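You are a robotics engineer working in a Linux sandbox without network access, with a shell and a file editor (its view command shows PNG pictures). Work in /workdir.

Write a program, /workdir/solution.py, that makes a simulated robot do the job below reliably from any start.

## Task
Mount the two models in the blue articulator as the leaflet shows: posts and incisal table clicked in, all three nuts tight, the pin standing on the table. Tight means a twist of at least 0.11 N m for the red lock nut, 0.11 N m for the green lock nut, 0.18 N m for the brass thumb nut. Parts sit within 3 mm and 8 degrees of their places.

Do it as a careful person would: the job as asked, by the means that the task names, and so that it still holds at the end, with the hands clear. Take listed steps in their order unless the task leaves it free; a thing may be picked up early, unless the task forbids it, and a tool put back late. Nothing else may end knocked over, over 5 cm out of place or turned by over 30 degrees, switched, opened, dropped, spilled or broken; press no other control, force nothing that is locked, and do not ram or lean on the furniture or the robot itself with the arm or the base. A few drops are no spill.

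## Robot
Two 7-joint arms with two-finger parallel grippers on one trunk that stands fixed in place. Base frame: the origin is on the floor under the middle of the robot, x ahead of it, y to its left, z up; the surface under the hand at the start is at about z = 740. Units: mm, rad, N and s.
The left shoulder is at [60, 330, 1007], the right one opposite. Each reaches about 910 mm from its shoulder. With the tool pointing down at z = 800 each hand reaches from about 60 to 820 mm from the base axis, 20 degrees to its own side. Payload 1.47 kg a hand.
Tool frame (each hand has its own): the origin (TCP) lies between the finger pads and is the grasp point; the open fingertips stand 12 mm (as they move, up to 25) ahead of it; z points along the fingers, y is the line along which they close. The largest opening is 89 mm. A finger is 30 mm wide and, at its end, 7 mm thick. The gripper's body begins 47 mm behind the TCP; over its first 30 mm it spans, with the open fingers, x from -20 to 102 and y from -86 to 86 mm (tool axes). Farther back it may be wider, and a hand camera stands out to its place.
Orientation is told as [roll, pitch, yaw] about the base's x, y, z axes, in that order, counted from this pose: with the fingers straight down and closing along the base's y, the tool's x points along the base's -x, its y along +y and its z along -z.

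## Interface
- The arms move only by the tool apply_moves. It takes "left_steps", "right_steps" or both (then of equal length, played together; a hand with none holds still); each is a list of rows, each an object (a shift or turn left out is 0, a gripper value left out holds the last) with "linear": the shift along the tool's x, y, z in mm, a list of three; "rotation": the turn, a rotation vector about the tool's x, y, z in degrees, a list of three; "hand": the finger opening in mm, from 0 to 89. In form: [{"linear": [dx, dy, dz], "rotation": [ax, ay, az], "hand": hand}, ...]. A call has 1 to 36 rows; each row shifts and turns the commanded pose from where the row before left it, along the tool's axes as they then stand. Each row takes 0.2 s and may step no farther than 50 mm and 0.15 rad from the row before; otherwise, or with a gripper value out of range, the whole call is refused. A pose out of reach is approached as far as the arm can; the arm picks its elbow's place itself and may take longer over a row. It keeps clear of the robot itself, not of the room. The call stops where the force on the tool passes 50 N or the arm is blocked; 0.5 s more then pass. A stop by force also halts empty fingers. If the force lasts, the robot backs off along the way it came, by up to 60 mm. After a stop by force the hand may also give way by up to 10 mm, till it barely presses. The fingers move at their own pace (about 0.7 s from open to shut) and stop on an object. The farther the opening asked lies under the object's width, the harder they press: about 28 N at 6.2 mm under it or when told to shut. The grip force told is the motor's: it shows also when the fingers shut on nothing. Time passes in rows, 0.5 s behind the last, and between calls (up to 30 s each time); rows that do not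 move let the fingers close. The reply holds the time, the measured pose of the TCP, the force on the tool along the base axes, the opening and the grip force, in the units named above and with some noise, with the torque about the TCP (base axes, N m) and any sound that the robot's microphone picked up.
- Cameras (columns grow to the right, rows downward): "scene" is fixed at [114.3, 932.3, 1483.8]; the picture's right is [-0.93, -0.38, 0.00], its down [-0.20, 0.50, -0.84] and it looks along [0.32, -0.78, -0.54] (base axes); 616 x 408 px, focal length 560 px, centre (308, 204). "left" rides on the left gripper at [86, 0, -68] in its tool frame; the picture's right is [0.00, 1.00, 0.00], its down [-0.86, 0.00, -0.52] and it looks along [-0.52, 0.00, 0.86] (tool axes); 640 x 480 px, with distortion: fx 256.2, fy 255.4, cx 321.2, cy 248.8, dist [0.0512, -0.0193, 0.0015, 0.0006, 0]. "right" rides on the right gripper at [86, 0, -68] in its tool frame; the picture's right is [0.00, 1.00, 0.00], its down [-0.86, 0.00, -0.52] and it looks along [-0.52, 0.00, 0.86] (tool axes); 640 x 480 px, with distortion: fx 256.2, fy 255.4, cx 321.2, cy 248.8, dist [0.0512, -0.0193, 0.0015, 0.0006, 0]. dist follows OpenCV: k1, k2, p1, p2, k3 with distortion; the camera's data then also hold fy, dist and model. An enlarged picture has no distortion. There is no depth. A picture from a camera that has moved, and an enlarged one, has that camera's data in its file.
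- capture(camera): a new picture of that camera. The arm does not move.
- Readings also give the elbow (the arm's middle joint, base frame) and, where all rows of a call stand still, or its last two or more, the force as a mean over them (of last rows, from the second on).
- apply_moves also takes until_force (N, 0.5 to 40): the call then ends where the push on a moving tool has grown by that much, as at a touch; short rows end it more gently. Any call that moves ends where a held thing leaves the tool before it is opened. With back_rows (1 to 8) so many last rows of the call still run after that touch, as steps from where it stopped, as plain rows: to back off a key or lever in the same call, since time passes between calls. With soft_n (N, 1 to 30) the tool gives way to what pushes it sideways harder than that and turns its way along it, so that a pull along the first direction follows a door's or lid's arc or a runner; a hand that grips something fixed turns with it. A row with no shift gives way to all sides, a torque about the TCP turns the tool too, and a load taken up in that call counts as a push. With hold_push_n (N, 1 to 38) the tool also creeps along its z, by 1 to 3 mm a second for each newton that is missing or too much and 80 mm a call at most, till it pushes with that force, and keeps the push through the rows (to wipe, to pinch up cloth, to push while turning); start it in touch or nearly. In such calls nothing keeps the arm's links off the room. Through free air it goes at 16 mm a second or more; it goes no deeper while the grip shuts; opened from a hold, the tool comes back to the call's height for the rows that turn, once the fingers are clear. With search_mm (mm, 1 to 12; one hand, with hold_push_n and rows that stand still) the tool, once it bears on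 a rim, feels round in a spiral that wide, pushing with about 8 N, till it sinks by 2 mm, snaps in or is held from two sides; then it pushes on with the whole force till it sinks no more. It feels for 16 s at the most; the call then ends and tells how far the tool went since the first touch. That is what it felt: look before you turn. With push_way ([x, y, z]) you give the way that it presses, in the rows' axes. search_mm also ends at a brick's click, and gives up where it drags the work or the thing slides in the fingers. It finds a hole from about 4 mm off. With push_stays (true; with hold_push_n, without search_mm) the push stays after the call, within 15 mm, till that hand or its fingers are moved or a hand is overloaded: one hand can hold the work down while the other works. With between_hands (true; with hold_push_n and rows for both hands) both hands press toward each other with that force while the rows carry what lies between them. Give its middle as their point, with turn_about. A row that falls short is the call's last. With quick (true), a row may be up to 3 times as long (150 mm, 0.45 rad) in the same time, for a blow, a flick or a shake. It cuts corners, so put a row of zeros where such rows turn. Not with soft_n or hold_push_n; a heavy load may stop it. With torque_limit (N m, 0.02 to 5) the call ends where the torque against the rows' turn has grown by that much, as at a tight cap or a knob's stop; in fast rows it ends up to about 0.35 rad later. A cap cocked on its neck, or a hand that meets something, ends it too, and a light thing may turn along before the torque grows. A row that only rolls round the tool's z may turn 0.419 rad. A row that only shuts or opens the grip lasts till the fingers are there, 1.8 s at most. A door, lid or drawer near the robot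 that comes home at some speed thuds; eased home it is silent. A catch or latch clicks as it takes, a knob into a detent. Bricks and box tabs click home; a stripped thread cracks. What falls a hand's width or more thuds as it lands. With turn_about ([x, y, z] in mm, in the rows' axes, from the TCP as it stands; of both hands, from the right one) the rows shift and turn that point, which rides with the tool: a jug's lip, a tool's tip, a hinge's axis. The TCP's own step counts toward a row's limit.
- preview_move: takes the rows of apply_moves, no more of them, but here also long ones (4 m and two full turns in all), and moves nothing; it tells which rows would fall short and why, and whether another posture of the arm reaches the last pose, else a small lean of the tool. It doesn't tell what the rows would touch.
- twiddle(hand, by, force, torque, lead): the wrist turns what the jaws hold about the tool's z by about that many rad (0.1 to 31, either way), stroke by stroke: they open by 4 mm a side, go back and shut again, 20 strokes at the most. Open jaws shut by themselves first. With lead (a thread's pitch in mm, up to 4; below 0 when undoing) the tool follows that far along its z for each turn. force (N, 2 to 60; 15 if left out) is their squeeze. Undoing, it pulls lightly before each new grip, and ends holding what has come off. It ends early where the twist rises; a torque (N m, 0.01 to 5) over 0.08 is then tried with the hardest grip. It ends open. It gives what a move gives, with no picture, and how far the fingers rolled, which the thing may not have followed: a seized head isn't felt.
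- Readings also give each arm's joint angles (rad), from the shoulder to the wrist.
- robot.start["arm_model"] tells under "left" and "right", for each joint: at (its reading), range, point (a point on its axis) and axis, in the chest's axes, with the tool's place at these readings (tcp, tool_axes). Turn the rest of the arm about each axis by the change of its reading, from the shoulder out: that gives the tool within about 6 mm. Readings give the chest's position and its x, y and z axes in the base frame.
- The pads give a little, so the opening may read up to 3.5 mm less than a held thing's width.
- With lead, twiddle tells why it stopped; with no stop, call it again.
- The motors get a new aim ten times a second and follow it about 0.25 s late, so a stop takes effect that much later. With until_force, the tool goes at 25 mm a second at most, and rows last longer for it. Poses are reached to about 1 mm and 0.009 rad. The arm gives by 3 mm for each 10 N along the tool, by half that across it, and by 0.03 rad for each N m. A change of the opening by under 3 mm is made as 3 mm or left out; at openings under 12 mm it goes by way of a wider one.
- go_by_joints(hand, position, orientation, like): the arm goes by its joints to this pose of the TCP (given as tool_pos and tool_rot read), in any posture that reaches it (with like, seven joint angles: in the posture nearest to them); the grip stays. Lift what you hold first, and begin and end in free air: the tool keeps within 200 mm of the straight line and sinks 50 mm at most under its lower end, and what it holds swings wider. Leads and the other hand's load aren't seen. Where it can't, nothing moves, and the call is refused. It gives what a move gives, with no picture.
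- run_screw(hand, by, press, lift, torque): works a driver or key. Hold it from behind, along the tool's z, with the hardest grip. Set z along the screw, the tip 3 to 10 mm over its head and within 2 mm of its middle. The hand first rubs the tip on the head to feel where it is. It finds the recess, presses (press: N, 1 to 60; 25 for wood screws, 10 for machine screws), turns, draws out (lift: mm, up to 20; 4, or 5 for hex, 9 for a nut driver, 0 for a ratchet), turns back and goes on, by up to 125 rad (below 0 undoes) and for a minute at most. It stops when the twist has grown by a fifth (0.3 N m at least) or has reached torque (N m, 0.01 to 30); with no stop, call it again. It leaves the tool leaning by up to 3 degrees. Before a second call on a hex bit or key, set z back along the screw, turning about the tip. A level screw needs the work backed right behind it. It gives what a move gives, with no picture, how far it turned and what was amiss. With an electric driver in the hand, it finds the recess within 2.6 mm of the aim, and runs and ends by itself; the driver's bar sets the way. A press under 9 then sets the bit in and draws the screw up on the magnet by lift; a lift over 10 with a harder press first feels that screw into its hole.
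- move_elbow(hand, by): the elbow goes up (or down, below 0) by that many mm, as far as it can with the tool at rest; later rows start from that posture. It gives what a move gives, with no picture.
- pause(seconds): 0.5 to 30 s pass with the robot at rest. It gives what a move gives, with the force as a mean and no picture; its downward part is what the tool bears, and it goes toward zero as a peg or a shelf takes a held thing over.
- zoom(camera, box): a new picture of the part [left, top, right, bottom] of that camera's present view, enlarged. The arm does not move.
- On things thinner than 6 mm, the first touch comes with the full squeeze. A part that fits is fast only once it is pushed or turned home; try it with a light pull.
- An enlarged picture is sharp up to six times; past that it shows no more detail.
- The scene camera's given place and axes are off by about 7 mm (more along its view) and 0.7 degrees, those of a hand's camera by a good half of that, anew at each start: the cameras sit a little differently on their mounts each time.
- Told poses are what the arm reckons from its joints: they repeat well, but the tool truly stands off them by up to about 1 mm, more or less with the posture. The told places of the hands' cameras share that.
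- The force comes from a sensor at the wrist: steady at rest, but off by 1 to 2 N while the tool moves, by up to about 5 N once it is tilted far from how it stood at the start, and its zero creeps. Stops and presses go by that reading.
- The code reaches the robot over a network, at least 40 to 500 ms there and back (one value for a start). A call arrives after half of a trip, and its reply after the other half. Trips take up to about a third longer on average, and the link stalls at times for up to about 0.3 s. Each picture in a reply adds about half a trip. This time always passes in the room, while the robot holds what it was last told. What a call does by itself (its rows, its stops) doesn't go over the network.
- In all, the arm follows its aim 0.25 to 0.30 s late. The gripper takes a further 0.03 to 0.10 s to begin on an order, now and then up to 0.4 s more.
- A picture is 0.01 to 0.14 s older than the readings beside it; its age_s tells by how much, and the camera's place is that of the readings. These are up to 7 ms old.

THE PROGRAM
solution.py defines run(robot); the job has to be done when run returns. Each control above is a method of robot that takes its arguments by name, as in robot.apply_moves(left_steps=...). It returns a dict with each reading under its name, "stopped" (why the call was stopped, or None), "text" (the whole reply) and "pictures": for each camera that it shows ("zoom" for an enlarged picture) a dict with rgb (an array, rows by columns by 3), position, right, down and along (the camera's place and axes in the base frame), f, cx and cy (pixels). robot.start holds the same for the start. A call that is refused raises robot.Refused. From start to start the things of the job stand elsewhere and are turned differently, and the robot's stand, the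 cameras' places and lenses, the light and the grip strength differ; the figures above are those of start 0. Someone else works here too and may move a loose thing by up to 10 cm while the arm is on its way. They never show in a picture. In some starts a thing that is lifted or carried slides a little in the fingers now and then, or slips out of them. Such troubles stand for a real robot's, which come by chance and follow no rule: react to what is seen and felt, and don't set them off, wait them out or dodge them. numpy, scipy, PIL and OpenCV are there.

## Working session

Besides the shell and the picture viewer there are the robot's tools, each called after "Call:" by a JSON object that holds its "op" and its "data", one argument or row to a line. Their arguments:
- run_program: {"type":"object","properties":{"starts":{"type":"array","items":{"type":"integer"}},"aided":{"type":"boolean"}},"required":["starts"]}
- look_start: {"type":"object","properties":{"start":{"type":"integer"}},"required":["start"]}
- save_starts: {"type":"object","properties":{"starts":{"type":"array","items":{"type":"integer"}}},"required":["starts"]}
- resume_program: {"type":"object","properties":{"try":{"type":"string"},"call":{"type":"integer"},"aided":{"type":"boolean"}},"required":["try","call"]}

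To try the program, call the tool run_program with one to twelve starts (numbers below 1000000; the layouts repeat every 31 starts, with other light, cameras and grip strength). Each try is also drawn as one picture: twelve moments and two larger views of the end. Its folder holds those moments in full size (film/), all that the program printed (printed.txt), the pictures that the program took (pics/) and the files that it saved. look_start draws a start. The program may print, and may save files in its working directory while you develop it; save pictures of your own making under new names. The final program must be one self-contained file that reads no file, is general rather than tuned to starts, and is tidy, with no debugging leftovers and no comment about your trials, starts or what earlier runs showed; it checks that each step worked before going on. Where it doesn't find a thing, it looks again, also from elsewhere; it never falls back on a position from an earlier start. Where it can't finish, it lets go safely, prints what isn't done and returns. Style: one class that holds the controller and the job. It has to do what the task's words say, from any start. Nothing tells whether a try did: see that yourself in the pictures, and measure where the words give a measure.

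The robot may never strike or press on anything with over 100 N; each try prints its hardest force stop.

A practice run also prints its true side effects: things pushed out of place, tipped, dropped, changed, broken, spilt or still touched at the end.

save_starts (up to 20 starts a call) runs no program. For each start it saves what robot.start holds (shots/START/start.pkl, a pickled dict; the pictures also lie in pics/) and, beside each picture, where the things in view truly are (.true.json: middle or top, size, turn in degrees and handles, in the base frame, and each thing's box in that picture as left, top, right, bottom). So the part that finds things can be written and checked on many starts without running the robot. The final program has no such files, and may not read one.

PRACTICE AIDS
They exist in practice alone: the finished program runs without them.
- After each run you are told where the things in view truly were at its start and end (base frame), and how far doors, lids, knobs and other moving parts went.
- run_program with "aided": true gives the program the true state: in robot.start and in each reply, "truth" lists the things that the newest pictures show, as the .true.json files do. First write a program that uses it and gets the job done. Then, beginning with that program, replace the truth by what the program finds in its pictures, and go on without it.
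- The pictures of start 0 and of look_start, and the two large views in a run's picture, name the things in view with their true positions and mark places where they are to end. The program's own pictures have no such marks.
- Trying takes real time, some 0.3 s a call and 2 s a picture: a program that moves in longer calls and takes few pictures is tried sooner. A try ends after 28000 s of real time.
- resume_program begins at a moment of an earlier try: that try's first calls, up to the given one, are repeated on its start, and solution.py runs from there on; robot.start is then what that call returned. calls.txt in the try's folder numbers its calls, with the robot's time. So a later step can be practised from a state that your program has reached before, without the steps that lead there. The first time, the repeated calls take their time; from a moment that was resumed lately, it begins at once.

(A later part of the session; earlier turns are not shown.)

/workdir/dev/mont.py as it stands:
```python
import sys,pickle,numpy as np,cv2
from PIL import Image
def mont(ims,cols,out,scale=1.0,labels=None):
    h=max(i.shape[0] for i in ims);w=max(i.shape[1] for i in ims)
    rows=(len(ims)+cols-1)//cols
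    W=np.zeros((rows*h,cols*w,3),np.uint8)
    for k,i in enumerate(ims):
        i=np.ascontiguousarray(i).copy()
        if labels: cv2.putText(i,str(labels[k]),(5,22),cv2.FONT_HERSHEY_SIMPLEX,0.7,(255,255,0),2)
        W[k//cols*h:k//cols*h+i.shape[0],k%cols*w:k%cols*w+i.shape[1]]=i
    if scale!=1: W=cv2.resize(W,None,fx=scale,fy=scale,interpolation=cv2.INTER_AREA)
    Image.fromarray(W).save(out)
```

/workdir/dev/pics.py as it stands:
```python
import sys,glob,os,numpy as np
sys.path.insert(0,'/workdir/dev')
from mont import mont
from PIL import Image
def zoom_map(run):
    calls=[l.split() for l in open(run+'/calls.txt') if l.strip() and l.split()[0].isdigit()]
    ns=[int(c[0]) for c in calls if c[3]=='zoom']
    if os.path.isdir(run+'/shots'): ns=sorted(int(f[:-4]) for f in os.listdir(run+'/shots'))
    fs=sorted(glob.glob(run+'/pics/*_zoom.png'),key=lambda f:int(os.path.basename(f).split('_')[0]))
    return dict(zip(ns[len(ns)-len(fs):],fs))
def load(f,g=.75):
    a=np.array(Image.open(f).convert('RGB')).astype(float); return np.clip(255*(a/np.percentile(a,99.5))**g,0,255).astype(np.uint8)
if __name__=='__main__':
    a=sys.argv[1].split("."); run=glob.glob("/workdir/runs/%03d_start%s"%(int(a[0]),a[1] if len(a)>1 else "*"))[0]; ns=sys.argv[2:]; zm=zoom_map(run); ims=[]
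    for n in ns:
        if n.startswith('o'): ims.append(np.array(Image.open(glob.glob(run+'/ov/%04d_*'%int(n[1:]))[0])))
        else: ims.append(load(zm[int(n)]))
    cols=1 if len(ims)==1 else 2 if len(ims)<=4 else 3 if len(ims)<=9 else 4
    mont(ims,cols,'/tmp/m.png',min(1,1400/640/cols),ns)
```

Call:
{"op": "resume_program", "data": {
  "try": "044_start123",
  "call": 410,
  "aided": true
}}

```text
start 123: the program ran to its end; ended at 1062 s after 58 calls; force stops 0; side effects: none; picture: runs/045_start123/film.png
truly, at the start (base frame, mm): articulator frame middle [604.0, -88.0, 750.0], turned -109.0 degrees; incisal pin middle [701.0, 41.0, 789.0], turned -83.0 degrees; black mounting plate middle [486.0, 130.0, 746.0], turned 75.0 degrees; white mounting plate middle [574.0, 183.0, 755.0], turned -109.0 degrees; yellow lower model middle [419.0, 15.0, 752.0], turned -102.0 degrees; purple bite record middle [459.0, -263.0, 744.0], turned 32.0 degrees; green upper model middle [400.0, -103.0, 754.0], turned 126.0 degrees; upper arm middle [622.0, -332.0, 748.0], turned -91.0 degrees; red post middle [698.0, 88.0, 793.0], turned -83.0 degrees; red lock nut middle [329.0, -11.0, 747.0], turned 23.0 degrees; green post middle [692.0, 140.0, 793.0], turned -83.0 degrees; green lock nut middle [675.0, -227.0, 747.0], turned -177.0 degrees; incisal table middle [735.0, -93.0, 747.0], turned 46.0 degrees; brass thumb nut middle [565.0, 60.0, 747.0], turned 150.0 degrees; small steel ring middle [499.0, 295.0, 767.0], turned -90.0 degrees; yellow silicone ring middle [584.0, 295.0, 767.0], turned -90.0 degrees
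truly, at the end (base frame, mm): articulator frame middle [605.0, -87.0, 750.0], turned -109.0 degrees; incisal pin middle [701.0, 42.0, 789.0], turned -83.0 degrees; black mounting plate middle [611.0, -90.0, 758.0], turned 71.0 degrees; white mounting plate middle [612.0, -90.0, 824.0], turned -109.0 degrees; yellow lower model middle [611.0, -89.0, 772.0], turned -107.0 degrees; purple bite record middle [608.0, -88.0, 784.0], turned -109.0 degrees; green upper model middle [611.0, -89.0, 800.0], turned -109.0 degrees; upper arm middle [604.0, -86.0, 825.0], turned -109.0 degrees; red post middle [677.0, -64.0, 791.0], turned -109.0 degrees; red lock nut middle [683.0, -66.0, 833.0], turned 67.0 degrees; green post middle [646.0, -151.0, 791.0], turned -109.0 degrees; green lock nut middle [653.0, -153.0, 833.0], turned 164.0 degrees; incisal table middle [553.0, -69.0, 760.0], turned 71.0 degrees; brass thumb nut middle [565.0, 60.0, 747.0], turned 150.0 degrees; leaflet middle [875.0, -54.0, 873.0], turned -91.0 degrees; post rack middle [695.0, 88.0, 752.0], turned -83.0 degrees
red nut
t=1061.8 real=346 calls=468; #413 survey ['red nut']; #418 pick failed red nut
```

Call:
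{"op": "run_program", "data": {
  "starts": [128,129,130,131,132,133,134,135,136,137,140,141],
  "aided": true
}}

```text
start 128: the program ran to its end; ended at 1723 s after 639 calls; force stops 0; side effects: none; picture: runs/046_start128/film.png
truly, at the start (base frame, mm): articulator frame middle [628.0, 8.0, 750.0], turned -89.0 degrees; incisal pin middle [700.0, 111.0, 789.0], turned -99.0 degrees; black mounting plate middle [468.0, 134.0, 746.0], turned 41.0 degrees; white mounting plate middle [709.0, 308.0, 755.0], turned 21.0 degrees; yellow lower model middle [571.0, 268.0, 752.0], turned -111.0 degrees; purple bite record middle [410.0, -134.0, 744.0], turned -14.0 degrees; green upper model middle [500.0, 36.0, 754.0], turned -76.0 degrees; upper arm middle [701.0, -232.0, 748.0], turned -99.0 degrees; red post middle [710.0, 157.0, 793.0], turned -99.0 degrees; red lock nut middle [777.0, 62.0, 747.0], turned 82.0 degrees; green post middle [718.0, 208.0, 793.0], turned -99.0 degrees; green lock nut middle [512.0, -264.0, 747.0], turned 67.0 degrees; incisal table middle [548.0, 133.0, 747.0], turned 152.0 degrees; brass thumb nut middle [742.0, -68.0, 747.0], turned 20.0 degrees; premolar die middle [569.0, -334.0, 763.0], turned -90.0 degrees; small steel ring middle [549.0, 395.0, 767.0], turned -90.0 degrees
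truly, at the end (base frame, mm): articulator frame middle [620.0, -3.0, 750.0], turned -90.0 degrees; incisal pin middle [565.0, -4.0, 810.0], turned 0.0 degrees; black mounting plate middle [626.0, -4.0, 758.0], turned 90.0 degrees; white mounting plate middle [626.0, -4.0, 824.0], turned -95.0 degrees; yellow lower model middle [625.0, -4.0, 772.0], turned -92.0 degrees; purple bite record middle [622.0, -4.0, 784.0], turned -93.0 degrees; green upper model middle [625.0, -5.0, 800.0], turned -95.0 degrees; upper arm middle [618.0, -4.0, 825.0], turned -90.0 degrees; red post middle [679.0, 43.0, 791.0], turned -90.0 degrees; red lock nut middle [687.0, 43.0, 833.0], turned 144.0 degrees; green post middle [679.0, -49.0, 791.0], turned -90.0 degrees; green lock nut middle [687.0, -49.0, 833.0], turned 72.0 degrees; incisal table middle [564.0, -3.0, 760.0], turned 90.0 degrees; brass thumb nut middle [626.0, -4.0, 832.0], turned 119.0 degrees; large steel ring middle [549.0, 475.0, 767.0], turned -90.0 degrees; left incisor segment middle [569.0, -436.0, 765.0], turned -90.0 degrees
All parts are mounted.
t=1722.6 real=2346 calls=639; #78 shift [-10. -10.] []; #279 held green post 0.54 5mm 1deg; #432 aside red nut; #505 aside brass nut; #559 hunt brass nut True lean 0; #559 set_in failed brass nut

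start 129: the program ran to its end; ended at 1405 s after 554 calls; force stops 0; side effects: none; picture: runs/046_start129/film.png
truly, at the start (base frame, mm): articulator frame middle [563.0, -93.0, 750.0], turned -92.0 degrees; incisal pin middle [706.0, -36.0, 789.0], turned -86.0 degrees; black mounting plate middle [393.0, -90.0, 746.0], turned -176.0 degrees; white mounting plate middle [560.0, 167.0, 755.0], turned -149.0 degrees; yellow lower model middle [350.0, 44.0, 752.0], turned -104.0 degrees; purple bite record middle [472.0, -258.0, 744.0], turned -96.0 degrees; green upper model middle [499.0, 74.0, 754.0], turned -83.0 degrees; upper arm middle [668.0, -333.0, 748.0], turned -17.0 degrees; red post middle [706.0, 11.0, 793.0], turned -86.0 degrees; red lock nut middle [447.0, -177.0, 747.0], turned -3.0 degrees; green post middle [703.0, 63.0, 793.0], turned -86.0 degrees; green lock nut middle [573.0, 46.0, 747.0], turned -115.0 degrees; incisal table middle [632.0, -202.0, 747.0], turned 165.0 degrees; brass thumb nut middle [355.0, -205.0, 747.0], turned -67.0 degrees; small steel ring middle [499.0, 245.0, 767.0], turned -90.0 degrees; yellow silicone ring middle [584.0, 245.0, 767.0], turned -90.0 degrees
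truly, at the end (base frame, mm): articulator frame middle [563.0, -92.0, 750.0], turned -94.0 degrees; incisal pin middle [508.0, -88.0, 810.0], turned -94.0 degrees; black mounting plate middle [570.0, -93.0, 758.0], turned -94.0 degrees; white mounting plate middle [569.0, -93.0, 824.0], turned -99.0 degrees; yellow lower model middle [568.0, -93.0, 772.0], turned -95.0 degrees; purple bite record middle [565.0, -93.0, 784.0], turned -97.0 degrees; green upper model middle [568.0, -94.0, 800.0], turned -98.0 degrees; upper arm middle [561.0, -93.0, 825.0], turned -94.0 degrees; red post middle [625.0, -50.0, 791.0], turned -93.0 degrees; red lock nut middle [632.0, -50.0, 833.0], turned -68.0 degrees; green post middle [620.0, -142.0, 791.0], turned -94.0 degrees; green lock nut middle [627.0, -142.0, 833.0], turned -175.0 degrees; incisal table middle [508.0, -89.0, 760.0], turned 177.0 degrees; brass thumb nut middle [569.0, -93.0, 832.0], turned -114.0 degrees; three-tooth segment middle [520.0, -518.0, 765.0], turned -90.0 degrees; bridge die middle [519.0, -552.0, 763.0], turned -90.0 degrees
All parts are mounted.
t=1404.7 real=2042 calls=554;

start 130: the program ran to its end; ended at 1596 s after 608 calls; force stops 0; side effects: none; picture: runs/046_start130/film.png
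truly, at the start (base frame, mm): articulator frame middle [567.0, -115.0, 750.0], turned -99.0 degrees; incisal pin middle [689.0, 13.0, 789.0], turned -90.0 degrees; black mounting plate middle [574.0, -237.0, 746.0], turned 179.0 degrees; white mounting plate middle [758.0, 100.0, 755.0], turned 107.0 degrees; yellow lower model middle [428.0, 8.0, 752.0], turned -62.0 degrees; purple bite record middle [700.0, -242.0, 744.0], turned -111.0 degrees; green upper model middle [598.0, 44.0, 754.0], turned 176.0 degrees; upper arm middle [688.0, -364.0, 748.0], turned -176.0 degrees; red post middle [692.0, 60.0, 793.0], turned -90.0 degrees; red lock nut middle [361.0, -156.0, 747.0], turned -111.0 degrees; green post middle [692.0, 112.0, 793.0], turned -90.0 degrees; green lock nut middle [466.0, -317.0, 747.0], turned 141.0 degrees; incisal table middle [685.0, -115.0, 747.0], turned -58.0 degrees; brass thumb nut middle [578.0, 144.0, 747.0], turned -41.0 degrees; premolar die middle [519.0, -484.0, 763.0], turned -90.0 degrees; three-tooth segment middle [519.0, -519.0, 765.0], turned -90.0 degrees
truly, at the end (base frame, mm): articulator frame middle [568.0, -115.0, 750.0], turned -99.0 degrees; incisal pin middle [513.0, -106.0, 810.0], turned -69.0 degrees; black mounting plate middle [574.0, -116.0, 758.0], turned -100.0 degrees; white mounting plate middle [574.0, -116.0, 824.0], turned 76.0 degrees; yellow lower model middle [573.0, -116.0, 772.0], turned -101.0 degrees; purple bite record middle [570.0, -116.0, 784.0], turned -102.0 degrees; green upper model middle [573.0, -116.0, 800.0], turned -104.0 degrees; upper arm middle [565.0, -115.0, 825.0], turned -99.0 degrees; red post middle [634.0, -79.0, 791.0], turned -99.0 degrees; red lock nut middle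 [641.0, -80.0, 833.0], turned -180.0 degrees; green post middle [619.0, -170.0, 791.0], turned -99.0 degrees; green lock nut middle [626.0, -171.0, 833.0], turned 72.0 degrees; incisal table middle [513.0, -106.0, 760.0], turned -9.0 degrees; brass thumb nut middle [574.0, -116.0, 832.0], turned -93.0 degrees; three-tooth segment middle [519.0, -519.0, 765.0], turned -90.0 degrees; bridge die middle [519.0, -552.0, 763.0], turned -90.0 degrees
All parts are mounted.
t=1595.8 real=2210 calls=608; #106 pick failed incisal table; #106 review; #112 survey ['incisal table']; #115 pick failed incisal table; #232 aside white plate

start 131: the program ran to its end; ended at 1430 s after 531 calls; force stops 0; side effects: none; picture: runs/046_start131/film.png
truly, at the start (base frame, mm): articulator frame middle [601.0, -82.0, 750.0], turned -87.0 degrees; incisal pin middle [753.0, -6.0, 789.0], turned -94.0 degrees; black mounting plate middle [434.0, -90.0, 746.0], turned 143.0 degrees; white mounting plate middle [594.0, 196.0, 755.0], turned 0.0 degrees; yellow lower model middle [383.0, 113.0, 752.0], turned -110.0 degrees; purple bite record middle [394.0, -214.0, 744.0], turned -69.0 degrees; green upper model middle [608.0, 54.0, 754.0], turned 64.0 degrees; upper arm middle [740.0, -293.0, 748.0], turned -90.0 degrees; red post middle [759.0, 41.0, 793.0], turned -94.0 degrees; red lock nut middle [591.0, -182.0, 747.0], turned 39.0 degrees; green post middle [762.0, 93.0, 793.0], turned -94.0 degrees; green lock nut middle [631.0, -338.0, 747.0], turned 128.0 degrees; incisal table middle [536.0, -240.0, 747.0], turned 0.0 degrees; brass thumb nut middle [471.0, 59.0, 747.0], turned -78.0 degrees; small steel ring middle [549.0, 295.0, 767.0],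 turned -90.0 degrees; yellow silicone ring middle [634.0, 295.0, 767.0], turned -90.0 degrees
truly, at the end (base frame, mm): articulator frame middle [601.0, -81.0, 750.0], turned -88.0 degrees; incisal pin middle [545.0, -84.0, 810.0], turned -118.0 degrees; black mounting plate middle [608.0, -81.0, 758.0], turned -88.0 degrees; white mounting plate middle [607.0, -82.0, 824.0], turned -93.0 degrees; yellow lower model middle [607.0, -82.0, 772.0], turned -88.0 degrees; purple bite record middle [604.0, -82.0, 784.0], turned -90.0 degrees; green upper model middle [607.0, -82.0, 800.0], turned -92.0 degrees; upper arm middle [599.0, -82.0, 825.0], turned -88.0 degrees; red post middle [659.0, -33.0, 791.0], turned -88.0 degrees; red lock nut middle [666.0, -33.0, 833.0], turned 46.0 degrees; green post middle [663.0, -125.0, 791.0], turned -88.0 degrees; green lock nut middle [670.0, -125.0, 833.0], turned 39.0 degrees; incisal table middle [546.0, -84.0, 760.0], turned -88.0 degrees; brass thumb nut middle [607.0, -82.0, 832.0], turned -53.0 degrees; left incisor segment middle [570.0, -536.0, 765.0], turned -90.0 degrees; bridge die middle [569.0, -502.0, 763.0], turned -90.0 degrees
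All parts are mounted.
t=1429.5 real=2056 calls=531; #322 pick failed upper arm; #325 survey ['upper arm']; #328 pick failed upper arm

start 132: the program ran to its end; ended at 1698 s after 708 calls; force stops 0; side effects: none; picture: runs/046_start132/film.png
truly, at the start (base frame, mm): articulator frame middle [613.0, -139.0, 750.0], turned -85.0 degrees; incisal pin middle [717.0, -19.0, 789.0], turned -74.0 degrees; black mounting plate middle [461.0, -30.0, 746.0], turned 175.0 degrees; white mounting plate middle [697.0, 158.0, 755.0], turned -68.0 degrees; yellow lower model middle [408.0, 81.0, 752.0], turned -93.0 degrees; purple bite record middle [407.0, -230.0, 744.0], turned 72.0 degrees; green upper model middle [600.0, 31.0, 754.0], turned 102.0 degrees; upper arm middle [651.0, -390.0, 748.0], turned -91.0 degrees; red post middle [707.0, 26.0, 793.0], turned -74.0 degrees; red lock nut middle [476.0, -179.0, 747.0], turned -148.0 degrees; green post middle [693.0, 76.0, 793.0], turned -74.0 degrees; green lock nut middle [611.0, -250.0, 747.0], turned -73.0 degrees; incisal table middle [754.0, -401.0, 747.0], turned -158.0 degrees; brass thumb nut middle [752.0, -148.0, 747.0], turned 77.0 degrees; small steel ring middle [549.0, 245.0, 767.0], turned -90.0 degrees; yellow silicone ring middle [634.0, 245.0, 767.0], turned -90.0 degrees
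truly, at the end (base frame, mm): articulator frame middle [613.0, -138.0, 750.0], turned -85.0 degrees; incisal pin middle [558.0, -143.0, 810.0], turned -116.0 degrees; black mounting plate middle [620.0, -138.0, 758.0], turned 94.0 degrees; white mounting plate middle [620.0, -139.0, 824.0], turned 89.0 degrees; yellow lower model middle [619.0, -139.0, 772.0], turned -87.0 degrees; purple bite record middle [616.0, -139.0, 784.0], turned -88.0 degrees; green upper model middle [619.0, -139.0, 800.0], turned -90.0 degrees; upper arm middle [612.0, -139.0, 817.0], turned 94.0 degrees; red post middle [669.0, -88.0, 791.0], turned -85.0 degrees; red lock nut middle [676.0, -87.0, 833.0], turned 155.0 degrees; green post middle [677.0, -180.0, 791.0], turned -85.0 degrees; green lock nut middle [684.0, -179.0, 833.0], turned -35.0 degrees; incisal table middle [558.0, -143.0, 760.0], turned -176.0 degrees; brass thumb nut middle [620.0, -139.0, 832.0], turned 4.0 degrees; three-tooth segment middle [570.0, -518.0, 765.0], turned -90.0 degrees; bridge die middle [569.0, -552.0, 763.0], turned -90.0 degrees
All parts are mounted.
t=1698.4 real=2470 calls=708; #85 fly short 1 mm; #111 hunt black plate True lean 0; #111 set_in failed black plate; #111 review; #111 aside black plate; #131 review; #169 held incisal table 0.86 6mm 0deg; #230 hunt lower model True lean 0; #230 set_in failed lower model; #305 aside white plate; #428 search red post; #465 fly short 8 mm; #487 hunt upper arm True lean 4; #487 set_in failed upper arm; #487 review; #613 aside brass nut

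start 133: the program ran to its end; ended at 1663 s after 589 calls; force stops 0; side effects: none; picture: runs/046_start133/film.png
truly, at the start (base frame, mm): articulator frame middle [629.0, -24.0, 750.0], turned -98.0 degrees; incisal pin middle [758.0, 102.0, 789.0], turned -77.0 degrees; black mounting plate middle [625.0, 137.0, 746.0], turned 171.0 degrees; white mounting plate middle [630.0, 229.0, 755.0], turned -46.0 degrees; yellow lower model middle [451.0, 229.0, 752.0], turned -156.0 degrees; purple bite record middle [459.0, -169.0, 744.0], turned 45.0 degrees; green upper model middle [472.0, -27.0, 754.0], turned -41.0 degrees; upper arm middle [694.0, -207.0, 748.0], turned -138.0 degrees; red post middle [750.0, 148.0, 793.0], turned -77.0 degrees; red lock nut middle [430.0, 136.0, 747.0], turned 16.0 degrees; green post middle [738.0, 198.0, 793.0], turned -77.0 degrees; green lock nut middle [744.0, 11.0, 747.0], turned 71.0 degrees; incisal table middle [400.0, -277.0, 747.0], turned -152.0 degrees; brass thumb nut middle [349.0, -164.0, 747.0], turned -15.0 degrees; small steel ring middle [549.0, 345.0, 767.0], turned -90.0 degrees; premolar die middle [569.0, -384.0, 763.0], turned -90.0 degrees
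truly, at the end (base frame, mm): articulator frame middle [616.0, -17.0, 750.0], turned -89.0 degrees; incisal pin middle [560.0, -18.0, 810.0], turned -60.0 degrees; black mounting plate middle [622.0, -18.0, 758.0], turned 90.0 degrees; white mounting plate middle [622.0, -17.0, 824.0], turned -94.0 degrees; yellow lower model middle [621.0, -18.0, 772.0], turned -91.0 degrees; purple bite record middle [618.0, -17.0, 784.0], turned -93.0 degrees; green upper model middle [622.0, -17.0, 800.0], turned -94.0 degrees; upper arm middle [614.0, -17.0, 825.0], turned -90.0 degrees; red post middle [675.0, 29.0, 791.0], turned -89.0 degrees; red lock nut middle [682.0, 30.0, 833.0], turned 21.0 degrees; green post middle [676.0, -63.0, 791.0], turned -89.0 degrees; green lock nut middle [683.0, -62.0, 833.0], turned -144.0 degrees; incisal table middle [561.0, -18.0, 760.0], turned -180.0 degrees; brass thumb nut middle [622.0, -17.0, 832.0], turned -25.0 degrees; left incisor segment middle [570.0, -486.0, 765.0], turned -90.0 degrees; bridge die middle [569.0, -452.0, 763.0], turned -90.0 degrees
All parts are mounted.
t=1662.4 real=2310 calls=589; #73 shift [-15.  10.] []; #373 aside green nut

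start 134: the program ran to its end; ended at 1407 s after 575 calls; force stops 0; side effects: none; picture: runs/046_start134/film.png
truly, at the start (base frame, mm): articulator frame middle [609.0, -133.0, 750.0], turned -89.0 degrees; incisal pin middle [751.0, 124.0, 789.0], turned -65.0 degrees; black mounting plate middle [438.0, -183.0, 746.0], turned -34.0 degrees; white mounting plate middle [569.0, 206.0, 755.0], turned 58.0 degrees; yellow lower model middle [576.0, 86.0, 752.0], turned 159.0 degrees; purple bite record middle [400.0, -288.0, 744.0], turned -124.0 degrees; green upper model middle [482.0, -93.0, 754.0], turned -88.0 degrees; upper arm middle [623.0, -328.0, 748.0], turned -176.0 degrees; red post middle [734.0, 168.0, 793.0], turned -65.0 degrees; red lock nut middle [625.0, -31.0, 747.0], turned 78.0 degrees; green post middle [712.0, 215.0, 793.0], turned -65.0 degrees; green lock nut middle [753.0, -87.0, 747.0], turned -136.0 degrees; incisal table middle [751.0, -159.0, 747.0], turned 88.0 degrees; brass thumb nut middle [724.0, -346.0, 747.0], turned -8.0 degrees; small steel ring middle [549.0, 295.0, 767.0], turned -90.0 degrees; yellow silicone ring middle [634.0, 295.0, 767.0], turned -90.0 degrees
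truly, at the end (base frame, mm): articulator frame middle [610.0, -132.0, 750.0], turned -89.0 degrees; incisal pin middle [554.0, -133.0, 810.0], turned -29.0 degrees; black mounting plate middle [616.0, -133.0, 758.0], turned 90.0 degrees; white mounting plate middle [616.0, -133.0, 824.0], turned 85.0 degrees; yellow lower model middle [615.0, -133.0, 772.0], turned -91.0 degrees; purple bite record middle [612.0, -133.0, 784.0], turned -93.0 degrees; green upper model middle [615.0, -133.0, 800.0], turned -94.0 degrees; upper arm middle [607.0, -133.0, 825.0], turned -90.0 degrees; red post middle [668.0, -86.0, 791.0], turned -89.0 degrees; red lock nut middle [676.0, -86.0, 833.0], turned 78.0 degrees; green post middle [670.0, -178.0, 791.0], turned -89.0 degrees; green lock nut middle [677.0, -177.0, 833.0], turned 139.0 degrees; incisal table middle [554.0, -133.0, 760.0], turned 90.0 degrees; brass thumb nut middle [616.0, -133.0, 832.0], turned -78.0 degrees; left incisor segment middle [570.0, -536.0, 765.0], turned -90.0 degrees; bridge die middle [569.0, -502.0, 763.0], turned -90.0 degrees
All parts are mounted.
t=1406.8 real=2180 calls=575; #208 aside white plate; #378 aside green nut; #386 pick failed green nut; #386 aside green nut; #389 survey ['green nut']; #392 pick failed green nut

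start 135: the program ran to its end; ended at 1370 s after 565 calls; force stops 0; side effects: none; picture: runs/046_start135/film.png
truly, at the start (base frame, mm): articulator frame middle [559.0, -208.0, 750.0], turned -83.0 degrees; incisal pin middle [587.0, -53.0, 789.0], turned -112.0 degrees; black mounting plate middle [382.0, -265.0, 746.0], turned 126.0 degrees; white mounting plate middle [728.0, -223.0, 755.0], turned -173.0 degrees; yellow lower model middle [434.0, 101.0, 752.0], turned 57.0 degrees; purple bite record middle [410.0, -418.0, 744.0], turned 152.0 degrees; green upper model middle [430.0, -14.0, 754.0], turned -143.0 degrees; upper arm middle [626.0, -387.0, 748.0], turned 22.0 degrees; red post middle [606.0, -11.0, 793.0], turned -112.0 degrees; red lock nut middle [418.0, -176.0, 747.0], turned -111.0 degrees; green post middle [626.0, 38.0, 793.0], turned -112.0 degrees; green lock nut middle [430.0, -117.0, 747.0], turned 165.0 degrees; incisal table middle [503.0, -377.0, 747.0], turned -8.0 degrees; brass thumb nut middle [729.0, -60.0, 747.0], turned -98.0 degrees; premolar die middle [519.0, -534.0, 763.0], turned -90.0 degrees; three-tooth segment middle [519.0, -569.0, 765.0], turned -90.0 degrees
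truly, at the end (base frame, mm): articulator frame middle [560.0, -208.0, 750.0], turned -83.0 degrees; incisal pin middle [504.0, -215.0, 810.0], turned 156.0 degrees; black mounting plate middle [566.0, -208.0, 758.0], turned -83.0 degrees; white mounting plate middle [566.0, -208.0, 824.0], turned 91.0 degrees; yellow lower model middle [565.0, -208.0, 772.0], turned -85.0 degrees; purple bite record middle [562.0, -209.0, 784.0], turned -87.0 degrees; green upper model middle [565.0, -208.0, 800.0], turned -89.0 degrees; upper arm middle [558.0, -209.0, 825.0], turned -84.0 degrees; red post middle [613.0, -156.0, 791.0], turned -83.0 degrees; red lock nut middle [621.0, -155.0, 833.0], turned -135.0 degrees; green post middle [624.0, -247.0, 791.0], turned -83.0 degrees; green lock nut middle [631.0, -246.0, 833.0], turned -146.0 degrees; incisal table middle [505.0, -215.0, 760.0], turned 6.0 degrees; brass thumb nut middle [566.0, -208.0, 832.0], turned 81.0 degrees; premolar die middle [519.0, -534.0, 763.0], turned -90.0 degrees; three-tooth segment middle [519.0, -569.0, 765.0], turned -90.0 degrees
All parts are mounted.
t=1370.2 real=2003 calls=565; #307 search red post; #464 aside brass nut

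start 136: the program ran to its end; ended at 1519 s after 552 calls; force stops 0; side effects: none; picture: runs/046_start136/film.png
truly, at the start (base frame, mm): articulator frame middle [553.0, -172.0, 750.0], turned -89.0 degrees; incisal pin middle [708.0, 65.0, 789.0], turned -80.0 degrees; black mounting plate middle [415.0, -3.0, 746.0], turned -42.0 degrees; white mounting plate middle [433.0, 174.0, 755.0], turned -57.0 degrees; yellow lower model middle [512.0, 42.0, 752.0], turned -111.0 degrees; purple bite record middle [338.0, -298.0, 744.0], turned -78.0 degrees; green upper model middle [603.0, 75.0, 754.0], turned 96.0 degrees; upper arm middle [584.0, -353.0, 748.0], turned -75.0 degrees; red post middle [703.0, 112.0, 793.0], turned -80.0 degrees; red lock nut middle [694.0, -35.0, 747.0], turned 4.0 degrees; green post middle [694.0, 163.0, 793.0], turned -80.0 degrees; green lock nut middle [365.0, -112.0, 747.0], turned 10.0 degrees; incisal table middle [365.0, -205.0, 747.0], turned 146.0 degrees; brass thumb nut middle [693.0, -215.0, 747.0], turned 29.0 degrees; premolar die middle [519.0, -484.0, 763.0], turned -90.0 degrees; three-tooth segment middle [520.0, -518.0, 765.0], turned -90.0 degrees
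truly, at the end (base frame, mm): articulator frame middle [554.0, -172.0, 750.0], turned -89.0 degrees; incisal pin middle [499.0, -173.0, 810.0], turned -29.0 degrees; black mounting plate middle [560.0, -172.0, 758.0], turned -90.0 degrees; white mounting plate middle [561.0, -172.0, 824.0], turned 86.0 degrees; yellow lower model middle [559.0, -172.0, 772.0], turned -91.0 degrees; purple bite record middle [556.0, -172.0, 784.0], turned -93.0 degrees; green upper model middle [559.0, -172.0, 800.0], turned -94.0 degrees; upper arm middle [552.0, -173.0, 825.0], turned -89.0 degrees; red post middle [613.0, -126.0, 791.0], turned -89.0 degrees; red lock nut middle [620.0, -125.0, 833.0], turned 8.0 degrees; green post middle [614.0, -218.0, 791.0], turned -89.0 degrees; green lock nut middle [621.0, -217.0, 833.0], turned -80.0 degrees; incisal table middle [498.0, -173.0, 760.0], turned 1.0 degrees; brass thumb nut middle [561.0, -172.0, 832.0], turned 52.0 degrees; three-tooth segment middle [520.0, -518.0, 765.0], turned -90.0 degrees; bridge die middle [519.0, -552.0, 763.0], turned -90.0 degrees
All parts are mounted.
t=1518.9 real=2057 calls=552; #82 pick failed black plate; #85 survey ['black plate']; #90 pick failed black plate

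start 137: the program ran to its end; ended at 1644 s after 642 calls; force stops 0; side effects: none; picture: runs/046_start137/film.png
truly, at the start (base frame, mm): articulator frame middle [615.0, 12.0, 750.0], turned -96.0 degrees; incisal pin middle [709.0, 214.0, 789.0], turned -96.0 degrees; black mounting plate middle [451.0, 182.0, 746.0], turned 55.0 degrees; white mounting plate middle [748.0, 78.0, 755.0], turned 97.0 degrees; yellow lower model middle [513.0, 281.0, 752.0], turned 28.0 degrees; purple bite record middle [753.0, -5.0, 744.0], turned 10.0 degrees; green upper model middle [614.0, 144.0, 754.0], turned -175.0 degrees; upper arm middle [652.0, -223.0, 748.0], turned -10.0 degrees; red post middle [717.0, 260.0, 793.0], turned -96.0 degrees; red lock nut middle [542.0, -156.0, 747.0], turned -145.0 degrees; green post middle [722.0, 312.0, 793.0], turned -96.0 degrees; green lock nut middle [505.0, 105.0, 747.0], turned 168.0 degrees; incisal table middle [449.0, -69.0, 747.0], turned 58.0 degrees; brass thumb nut middle [445.0, -228.0, 747.0], turned 34.0 degrees; premolar die middle [569.0, -334.0, 763.0], turned -90.0 degrees; three-tooth segment middle [570.0, -368.0, 765.0], turned -90.0 degrees
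truly, at the end (base frame, mm): articulator frame middle [616.0, 12.0, 750.0], turned -97.0 degrees; incisal pin middle [561.0, 18.0, 810.0], turned -97.0 degrees; black mounting plate middle [623.0, 11.0, 758.0], turned 82.0 degrees; white mounting plate middle [622.0, 10.0, 824.0], turned 79.0 degrees; yellow lower model middle [621.0, 10.0, 772.0], turned -99.0 degrees; purple bite record middle [618.0, 11.0, 784.0], turned -100.0 degrees; green upper model middle [621.0, 11.0, 800.0], turned -101.0 degrees; upper arm middle [614.0, 11.0, 825.0], turned -97.0 degrees; red post middle [681.0, 50.0, 791.0], turned -97.0 degrees; red lock nut middle [688.0, 49.0, 833.0], turned -150.0 degrees; green post middle [670.0, -41.0, 791.0], turned -97.0 degrees; green lock nut middle [677.0, -42.0, 833.0], turned 104.0 degrees; incisal table middle [561.0, 18.0, 760.0], turned 83.0 degrees; brass thumb nut middle [622.0, 10.0, 832.0], turned -77.0 degrees; large steel ring middle [549.0, 475.0, 767.0], turned -90.0 degrees; left incisor segment middle [569.0, -436.0, 765.0], turned -90.0 degrees
All parts are mounted.
t=1643.7 real=2333 calls=642; #85 held black plate 0.62 0mm 5deg; #171 aside bite record; #181 pick failed bite record; #181 review; #186 aside bite record; #190 survey ['bite record']; #193 pick failed bite record; #193 aside bite record; #206 fly short 0 mm; #233 hunt bite record True lean 0; #285 aside white plate

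start 140: the program ran to its end; ended at 1608 s after 609 calls; force stops 0; side effects: none; picture: runs/046_start140/film.png
truly, at the start (base frame, mm): articulator frame middle [589.0, -160.0, 750.0], turned -114.0 degrees; incisal pin middle [762.0, -8.0, 789.0], turned -90.0 degrees; black mounting plate middle [374.0, -1.0, 746.0], turned 174.0 degrees; white mounting plate middle [669.0, 136.0, 755.0], turned -95.0 degrees; yellow lower model middle [526.0, 166.0, 752.0], turned -88.0 degrees; purple bite record middle [410.0, -305.0, 744.0], turned -138.0 degrees; green upper model middle [606.0, -18.0, 754.0], turned -158.0 degrees; upper arm middle [697.0, -383.0, 748.0], turned 121.0 degrees; red post middle [765.0, 39.0, 793.0], turned -90.0 degrees; red lock nut middle [463.0, -201.0, 747.0], turned -171.0 degrees; green post middle [765.0, 91.0, 793.0], turned -90.0 degrees; green lock nut middle [495.0, -354.0, 747.0], turned 59.0 degrees; incisal table middle [748.0, -103.0, 747.0], turned -138.0 degrees; brass thumb nut middle [720.0, -175.0, 747.0], turned 136.0 degrees; small steel ring middle [549.0, 245.0, 767.0], turned -90.0 degrees; large steel ring middle [549.0, 325.0, 767.0], turned -90.0 degrees
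truly, at the end (base frame, mm): articulator frame middle [590.0, -159.0, 750.0], turned -115.0 degrees; incisal pin middle [540.0, -136.0, 810.0], turned -116.0 degrees; black mounting plate middle [596.0, -162.0, 758.0], turned -116.0 degrees; white mounting plate middle [596.0, -163.0, 824.0], turned -121.0 degrees; yellow lower model middle [595.0, -162.0, 772.0], turned -116.0 degrees; purple bite record middle [592.0, -161.0, 784.0], turned -118.0 degrees; green upper model middle [595.0, -162.0, 800.0], turned -120.0 degrees; upper arm middle [588.0, -159.0, 825.0], turned -116.0 degrees; red post middle [664.0, -143.0, 791.0], turned -116.0 degrees; red lock nut middle [670.0, -146.0, 833.0], turned -44.0 degrees; green post middle [624.0, -226.0, 791.0], turned -115.0 degrees; green lock nut middle [631.0, -229.0, 833.0], turned 4.0 degrees; incisal table middle [540.0, -136.0, 760.0], turned 155.0 degrees; brass thumb nut middle [596.0, -163.0, 832.0], turned -145.0 degrees; three-tooth segment middle [570.0, -518.0, 765.0], turned -90.0 degrees; bridge die middle [569.0, -552.0, 763.0], turned -90.0 degrees
All parts are mounted.
t=1607.4 real=2226 calls=609; #90 pick failed black plate; #97 survey ['black plate']; #101 pick failed black plate; #168 aside lower model; #266 aside white plate

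start 141: the program ran to its end; ended at 1586 s after 560 calls; force stops 0; side effects: none; picture: runs/046_start141/film.png
truly, at the start (base frame, mm): articulator frame middle [564.0, 6.0, 750.0], turned -94.0 degrees; incisal pin middle [668.0, 170.0, 789.0], turned -76.0 degrees; black mounting plate middle [546.0, 213.0, 746.0], turned 55.0 degrees; white mounting plate middle [785.0, 290.0, 755.0], turned -34.0 degrees; yellow lower model middle [361.0, 231.0, 752.0], turned -63.0 degrees; purple bite record middle [397.0, 24.0, 744.0], turned 167.0 degrees; green upper model middle [374.0, -62.0, 754.0], turned -5.0 degrees; upper arm middle [648.0, -174.0, 748.0], turned -11.0 degrees; red post middle [659.0, 216.0, 793.0], turned -76.0 degrees; red lock nut middle [473.0, 224.0, 747.0], turned 136.0 degrees; green post middle [647.0, 266.0, 793.0], turned -76.0 degrees; green lock nut middle [548.0, -203.0, 747.0], turned -4.0 degrees; incisal table middle [450.0, -87.0, 747.0], turned 57.0 degrees; brass thumb nut middle [455.0, -238.0, 747.0], turned -27.0 degrees; small steel ring middle [499.0, 395.0, 767.0], turned -90.0 degrees; premolar die middle [519.0, -334.0, 763.0], turned -90.0 degrees
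truly, at the end (base frame, mm): articulator frame middle [564.0, 5.0, 750.0], turned -94.0 degrees; incisal pin middle [508.0, 9.0, 810.0], turned -33.0 degrees; black mounting plate middle [571.0, 5.0, 758.0], turned -95.0 degrees; white mounting plate middle [570.0, 5.0, 824.0], turned -99.0 degrees; yellow lower model middle [569.0, 4.0, 772.0], turned -96.0 degrees; purple bite record middle [566.0, 5.0, 784.0], turned -97.0 degrees; green upper model middle [569.0, 4.0, 800.0], turned -99.0 degrees; upper arm middle [561.0, 5.0, 825.0], turned -94.0 degrees; red post middle [627.0, 47.0, 791.0], turned -94.0 degrees; red lock nut middle [634.0, 47.0, 833.0], turned 138.0 degrees; green post middle [620.0, -45.0, 791.0], turned -94.0 degrees; green lock nut middle [628.0, -45.0, 833.0], turned -38.0 degrees; incisal table middle [509.0, 9.0, 760.0], turned -4.0 degrees; brass thumb nut middle [570.0, 5.0, 832.0], turned -98.0 degrees; large steel ring middle [499.0, 475.0, 767.0], turned -90.0 degrees; left incisor segment middle [519.0, -436.0, 765.0], turned -90.0 degrees
All parts are mounted.
t=1585.4 real=2153 calls=560; #147 held lower model 0.53 1mm 5deg; #214 aside white plate
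```

```bash
cd /workdir; export OMP_NUM_THREADS=1; awk '/==== upper arm/,/==== green nut/' runs/046_start132/log.txt | grep -v "^   #\|approach" | cut -c1-190; tail -5 runs/046_start132/log.txt | cut -c1-190; sed -n '/^def standing/,/^def wrap/p;/^def fit_any_way/,/^# ---/p' src/a_geo.py
```

```text
==== upper arm: call 455 t=820.9
PICK upper arm right lean 0 hand lean 0 turn 270 cost 5
  #458 measure upper arm 0.72 [ 659.4 -390.1  739.8] rpy[  0.    0.  -91.8] d=[-1.   1.  -0.2] err[-0.1  0.1 -0.2] -1
!! fly short 8 mm
==== hunt upper arm: call 466 t=839.5
  #485 any way 5 shots 0.62 [ 680.2 -245.   743.6] rpy[  -4.2    0.2 -110.4] from [ 676. -242.  753.]
!! hunt upper arm True lean 4
  hunted [ 680.2 -245.   743.6] rpy[  -4.2    0.2 -110.4]  err[ 0.8 -0.2  7.2] 180 tilt 176 real 50
!! set_in failed upper arm
!! review
  #491 measure frame 0.68 [ 619.  -137.8  740.3] rpy[ -0.1   0.  -85.6] d=[0.3 0.  0.3] err[-0.5  0.7  0.8] -1
  #492 measure white plate 0.70 [ 620.8 -137.6  808.4] rpy[  -0.1   -0.1 -176.1] d=[-1.8 -0.  -0.7] err[-0.1  0.3 -0.6] -0
==== upper arm: call 492 t=908.7
PICK upper arm right lean 8 hand lean 12 turn 90 cost 31
  #495 measure upper arm 0.66 [ 680.5 -245.3  742.9] rpy[  -3.7   -0.2 -110.4] d=[ 0.2  0.4 -0.7] err[ 1.1 -0.5  6.4] 180 tilt 176
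  #504 held upper arm 0.55 change [-0.8 -0.1  0.4] rpy[-0.3 -0.  -0.8] w=34.0 err[0.4 0.8 7.2] 179 tilt 179
  #505 measure frame 0.70 [ 619.6 -138.1  739.9] rpy[  0.1  -0.1 -85.6] d=[ 0.3  0.5 -0.1] err[0.1 0.4 0.3] -1
  #506 measure white plate 0.57 [ 625.  -140.8  808.4] rpy[  -0.1   -0.  -175.2] d=[-3.4  3.2  0. ] err[ 4.  -2.9 -0.6] 1
  touch [-0.6  0.3  0.4] 0.3
  offset [-0.4 -0.6  0.4] rpy[-0.   0.1 -0.3] F[-0.8 -0.1  0.2] bias -1.0
  offset [-0.4 -0.6  0. ] rpy[ 0.7  0.1 -0.1] F[0.2 0.3 4.9] bias -1.0
  #517 measure frame 0.74 [ 619.5 -138.3  739.7] rpy[  0.2  -0.2 -85.6] d=[ 0.3 -0.  -0.3] err[0.  0.2 0.2] -1
  #518 measure upper arm 0.59 [ 620.5 -137.7  816.2] rpy[  0.7  -0.3 -85.5] d=[-0.6  1.  -0.3] err[-0.1  0.7  7.1] 179 tilt 180
==== green nut: call 518 t=945.9
CENTRE after [-0.3  0.   0.3] rpy[ -0.2  -0.1 -30.1]
  #705 measure frame 0.76 [ 620.2 -138.1  739.6] rpy[ -0.2   0.1 -85.8] d=[-0.   0.2 -0.4] err[ 0.8 -0.6  0.1] -1
  #706 measure pin 0.75 [ 558.7 -142.6  767.7] rpy[  -0.     0.  -115.8] d=[-0.1  0.3  0.7] err[0.7 0.3 0.7]
  #707 measure upper arm 0.59 [ 620.  -139.   816.3] rpy[  0.    0.1 -86.7] d=[-0.8 -0.1  0.1] err[-0.5 -0.5  7.3] 179 tilt 180
FINAL pin middle [  0.1 -61.7  70.7] tip [  0.1 -61.7  27.7] bush [ -0.1 -62.3  84.3] 0.59
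def standing(T):
    return lean_of(T) < 4 * DEG and T[2, 3] < TABLE + 2


def tumbled(T):
    return lean_of(T) > 10 * DEG


def wrap(angle, period=2 * np.pi):
def fit_any_way(shots, m, fold, anchor, point):
    """Fits a model that may lie any way up, with its anchor near the point. Returns the pose and its score."""
    def anchored(T):
        return pose(point - apply(T, anchor)) @ T

    step, space = max(1.5, m.radius / 14), np.eye(3)
    poses = [T for T in map(anchored, attitudes(fold, 11 * DEG)) if apply(T, m.cloud)[:, 2].min() > TABLE - 14]
    poses = [anchored(T) for shot in (shots[0], shots[-1])
             for T in search([shot], m, poses, lattice(shot.camera[:3, :2].T, 7, step), step, 150, 250)]
    level = [anchored(flat(yaw=yaw * DEG)) for yaw in range(0, 360 // fold if fold else 1, 10)]
    shifts = lattice(space, 9, step)
    fits = []
    for T in search(shots, m, poses, shifts, step, 16, 250) + search(shots, m, level, shifts, step, 4, 250):
        near = [about(T, apply(T, m.middle), turn) for turn in lattice(space, 0.08, 0.08)]
        for T in search(shots, m, near, lattice(space, step, step / 2), step / 2, 1, 250):
            for reach in (step, 1.5):
                T, score = refine(shots, m, T, (3, 3, 3, 0.1, 0.1, 0.1 if fold else 1e-4), reach)
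            if apply(T, m.cloud)[:, 2].min() > TABLE - 4:
                fits.append((score * shown(shots, m, T) ** 0.3, T, score))
    return max(fits, key=lambda fit: fit[0], default=(0, pose(point), 0.0))[1:]


# ---------------------------------------------------------------- wide views of the table
```

```bash
cd /workdir; export OMP_NUM_THREADS=1; ls runs/046_start132/ov | grep -E "^04(7|8|9)" | tr '\n' ' '; python dev/pics.py 46.132 479 o479 485 o485 495 518
```

```text
0479_any.jpg 0481_any.jpg 0483_any.jpg 0485_any.jpg 0487_any.jpg 0491_frame.jpg 0492_white_plate.jpg 0495_upper_arm.jpg 
```

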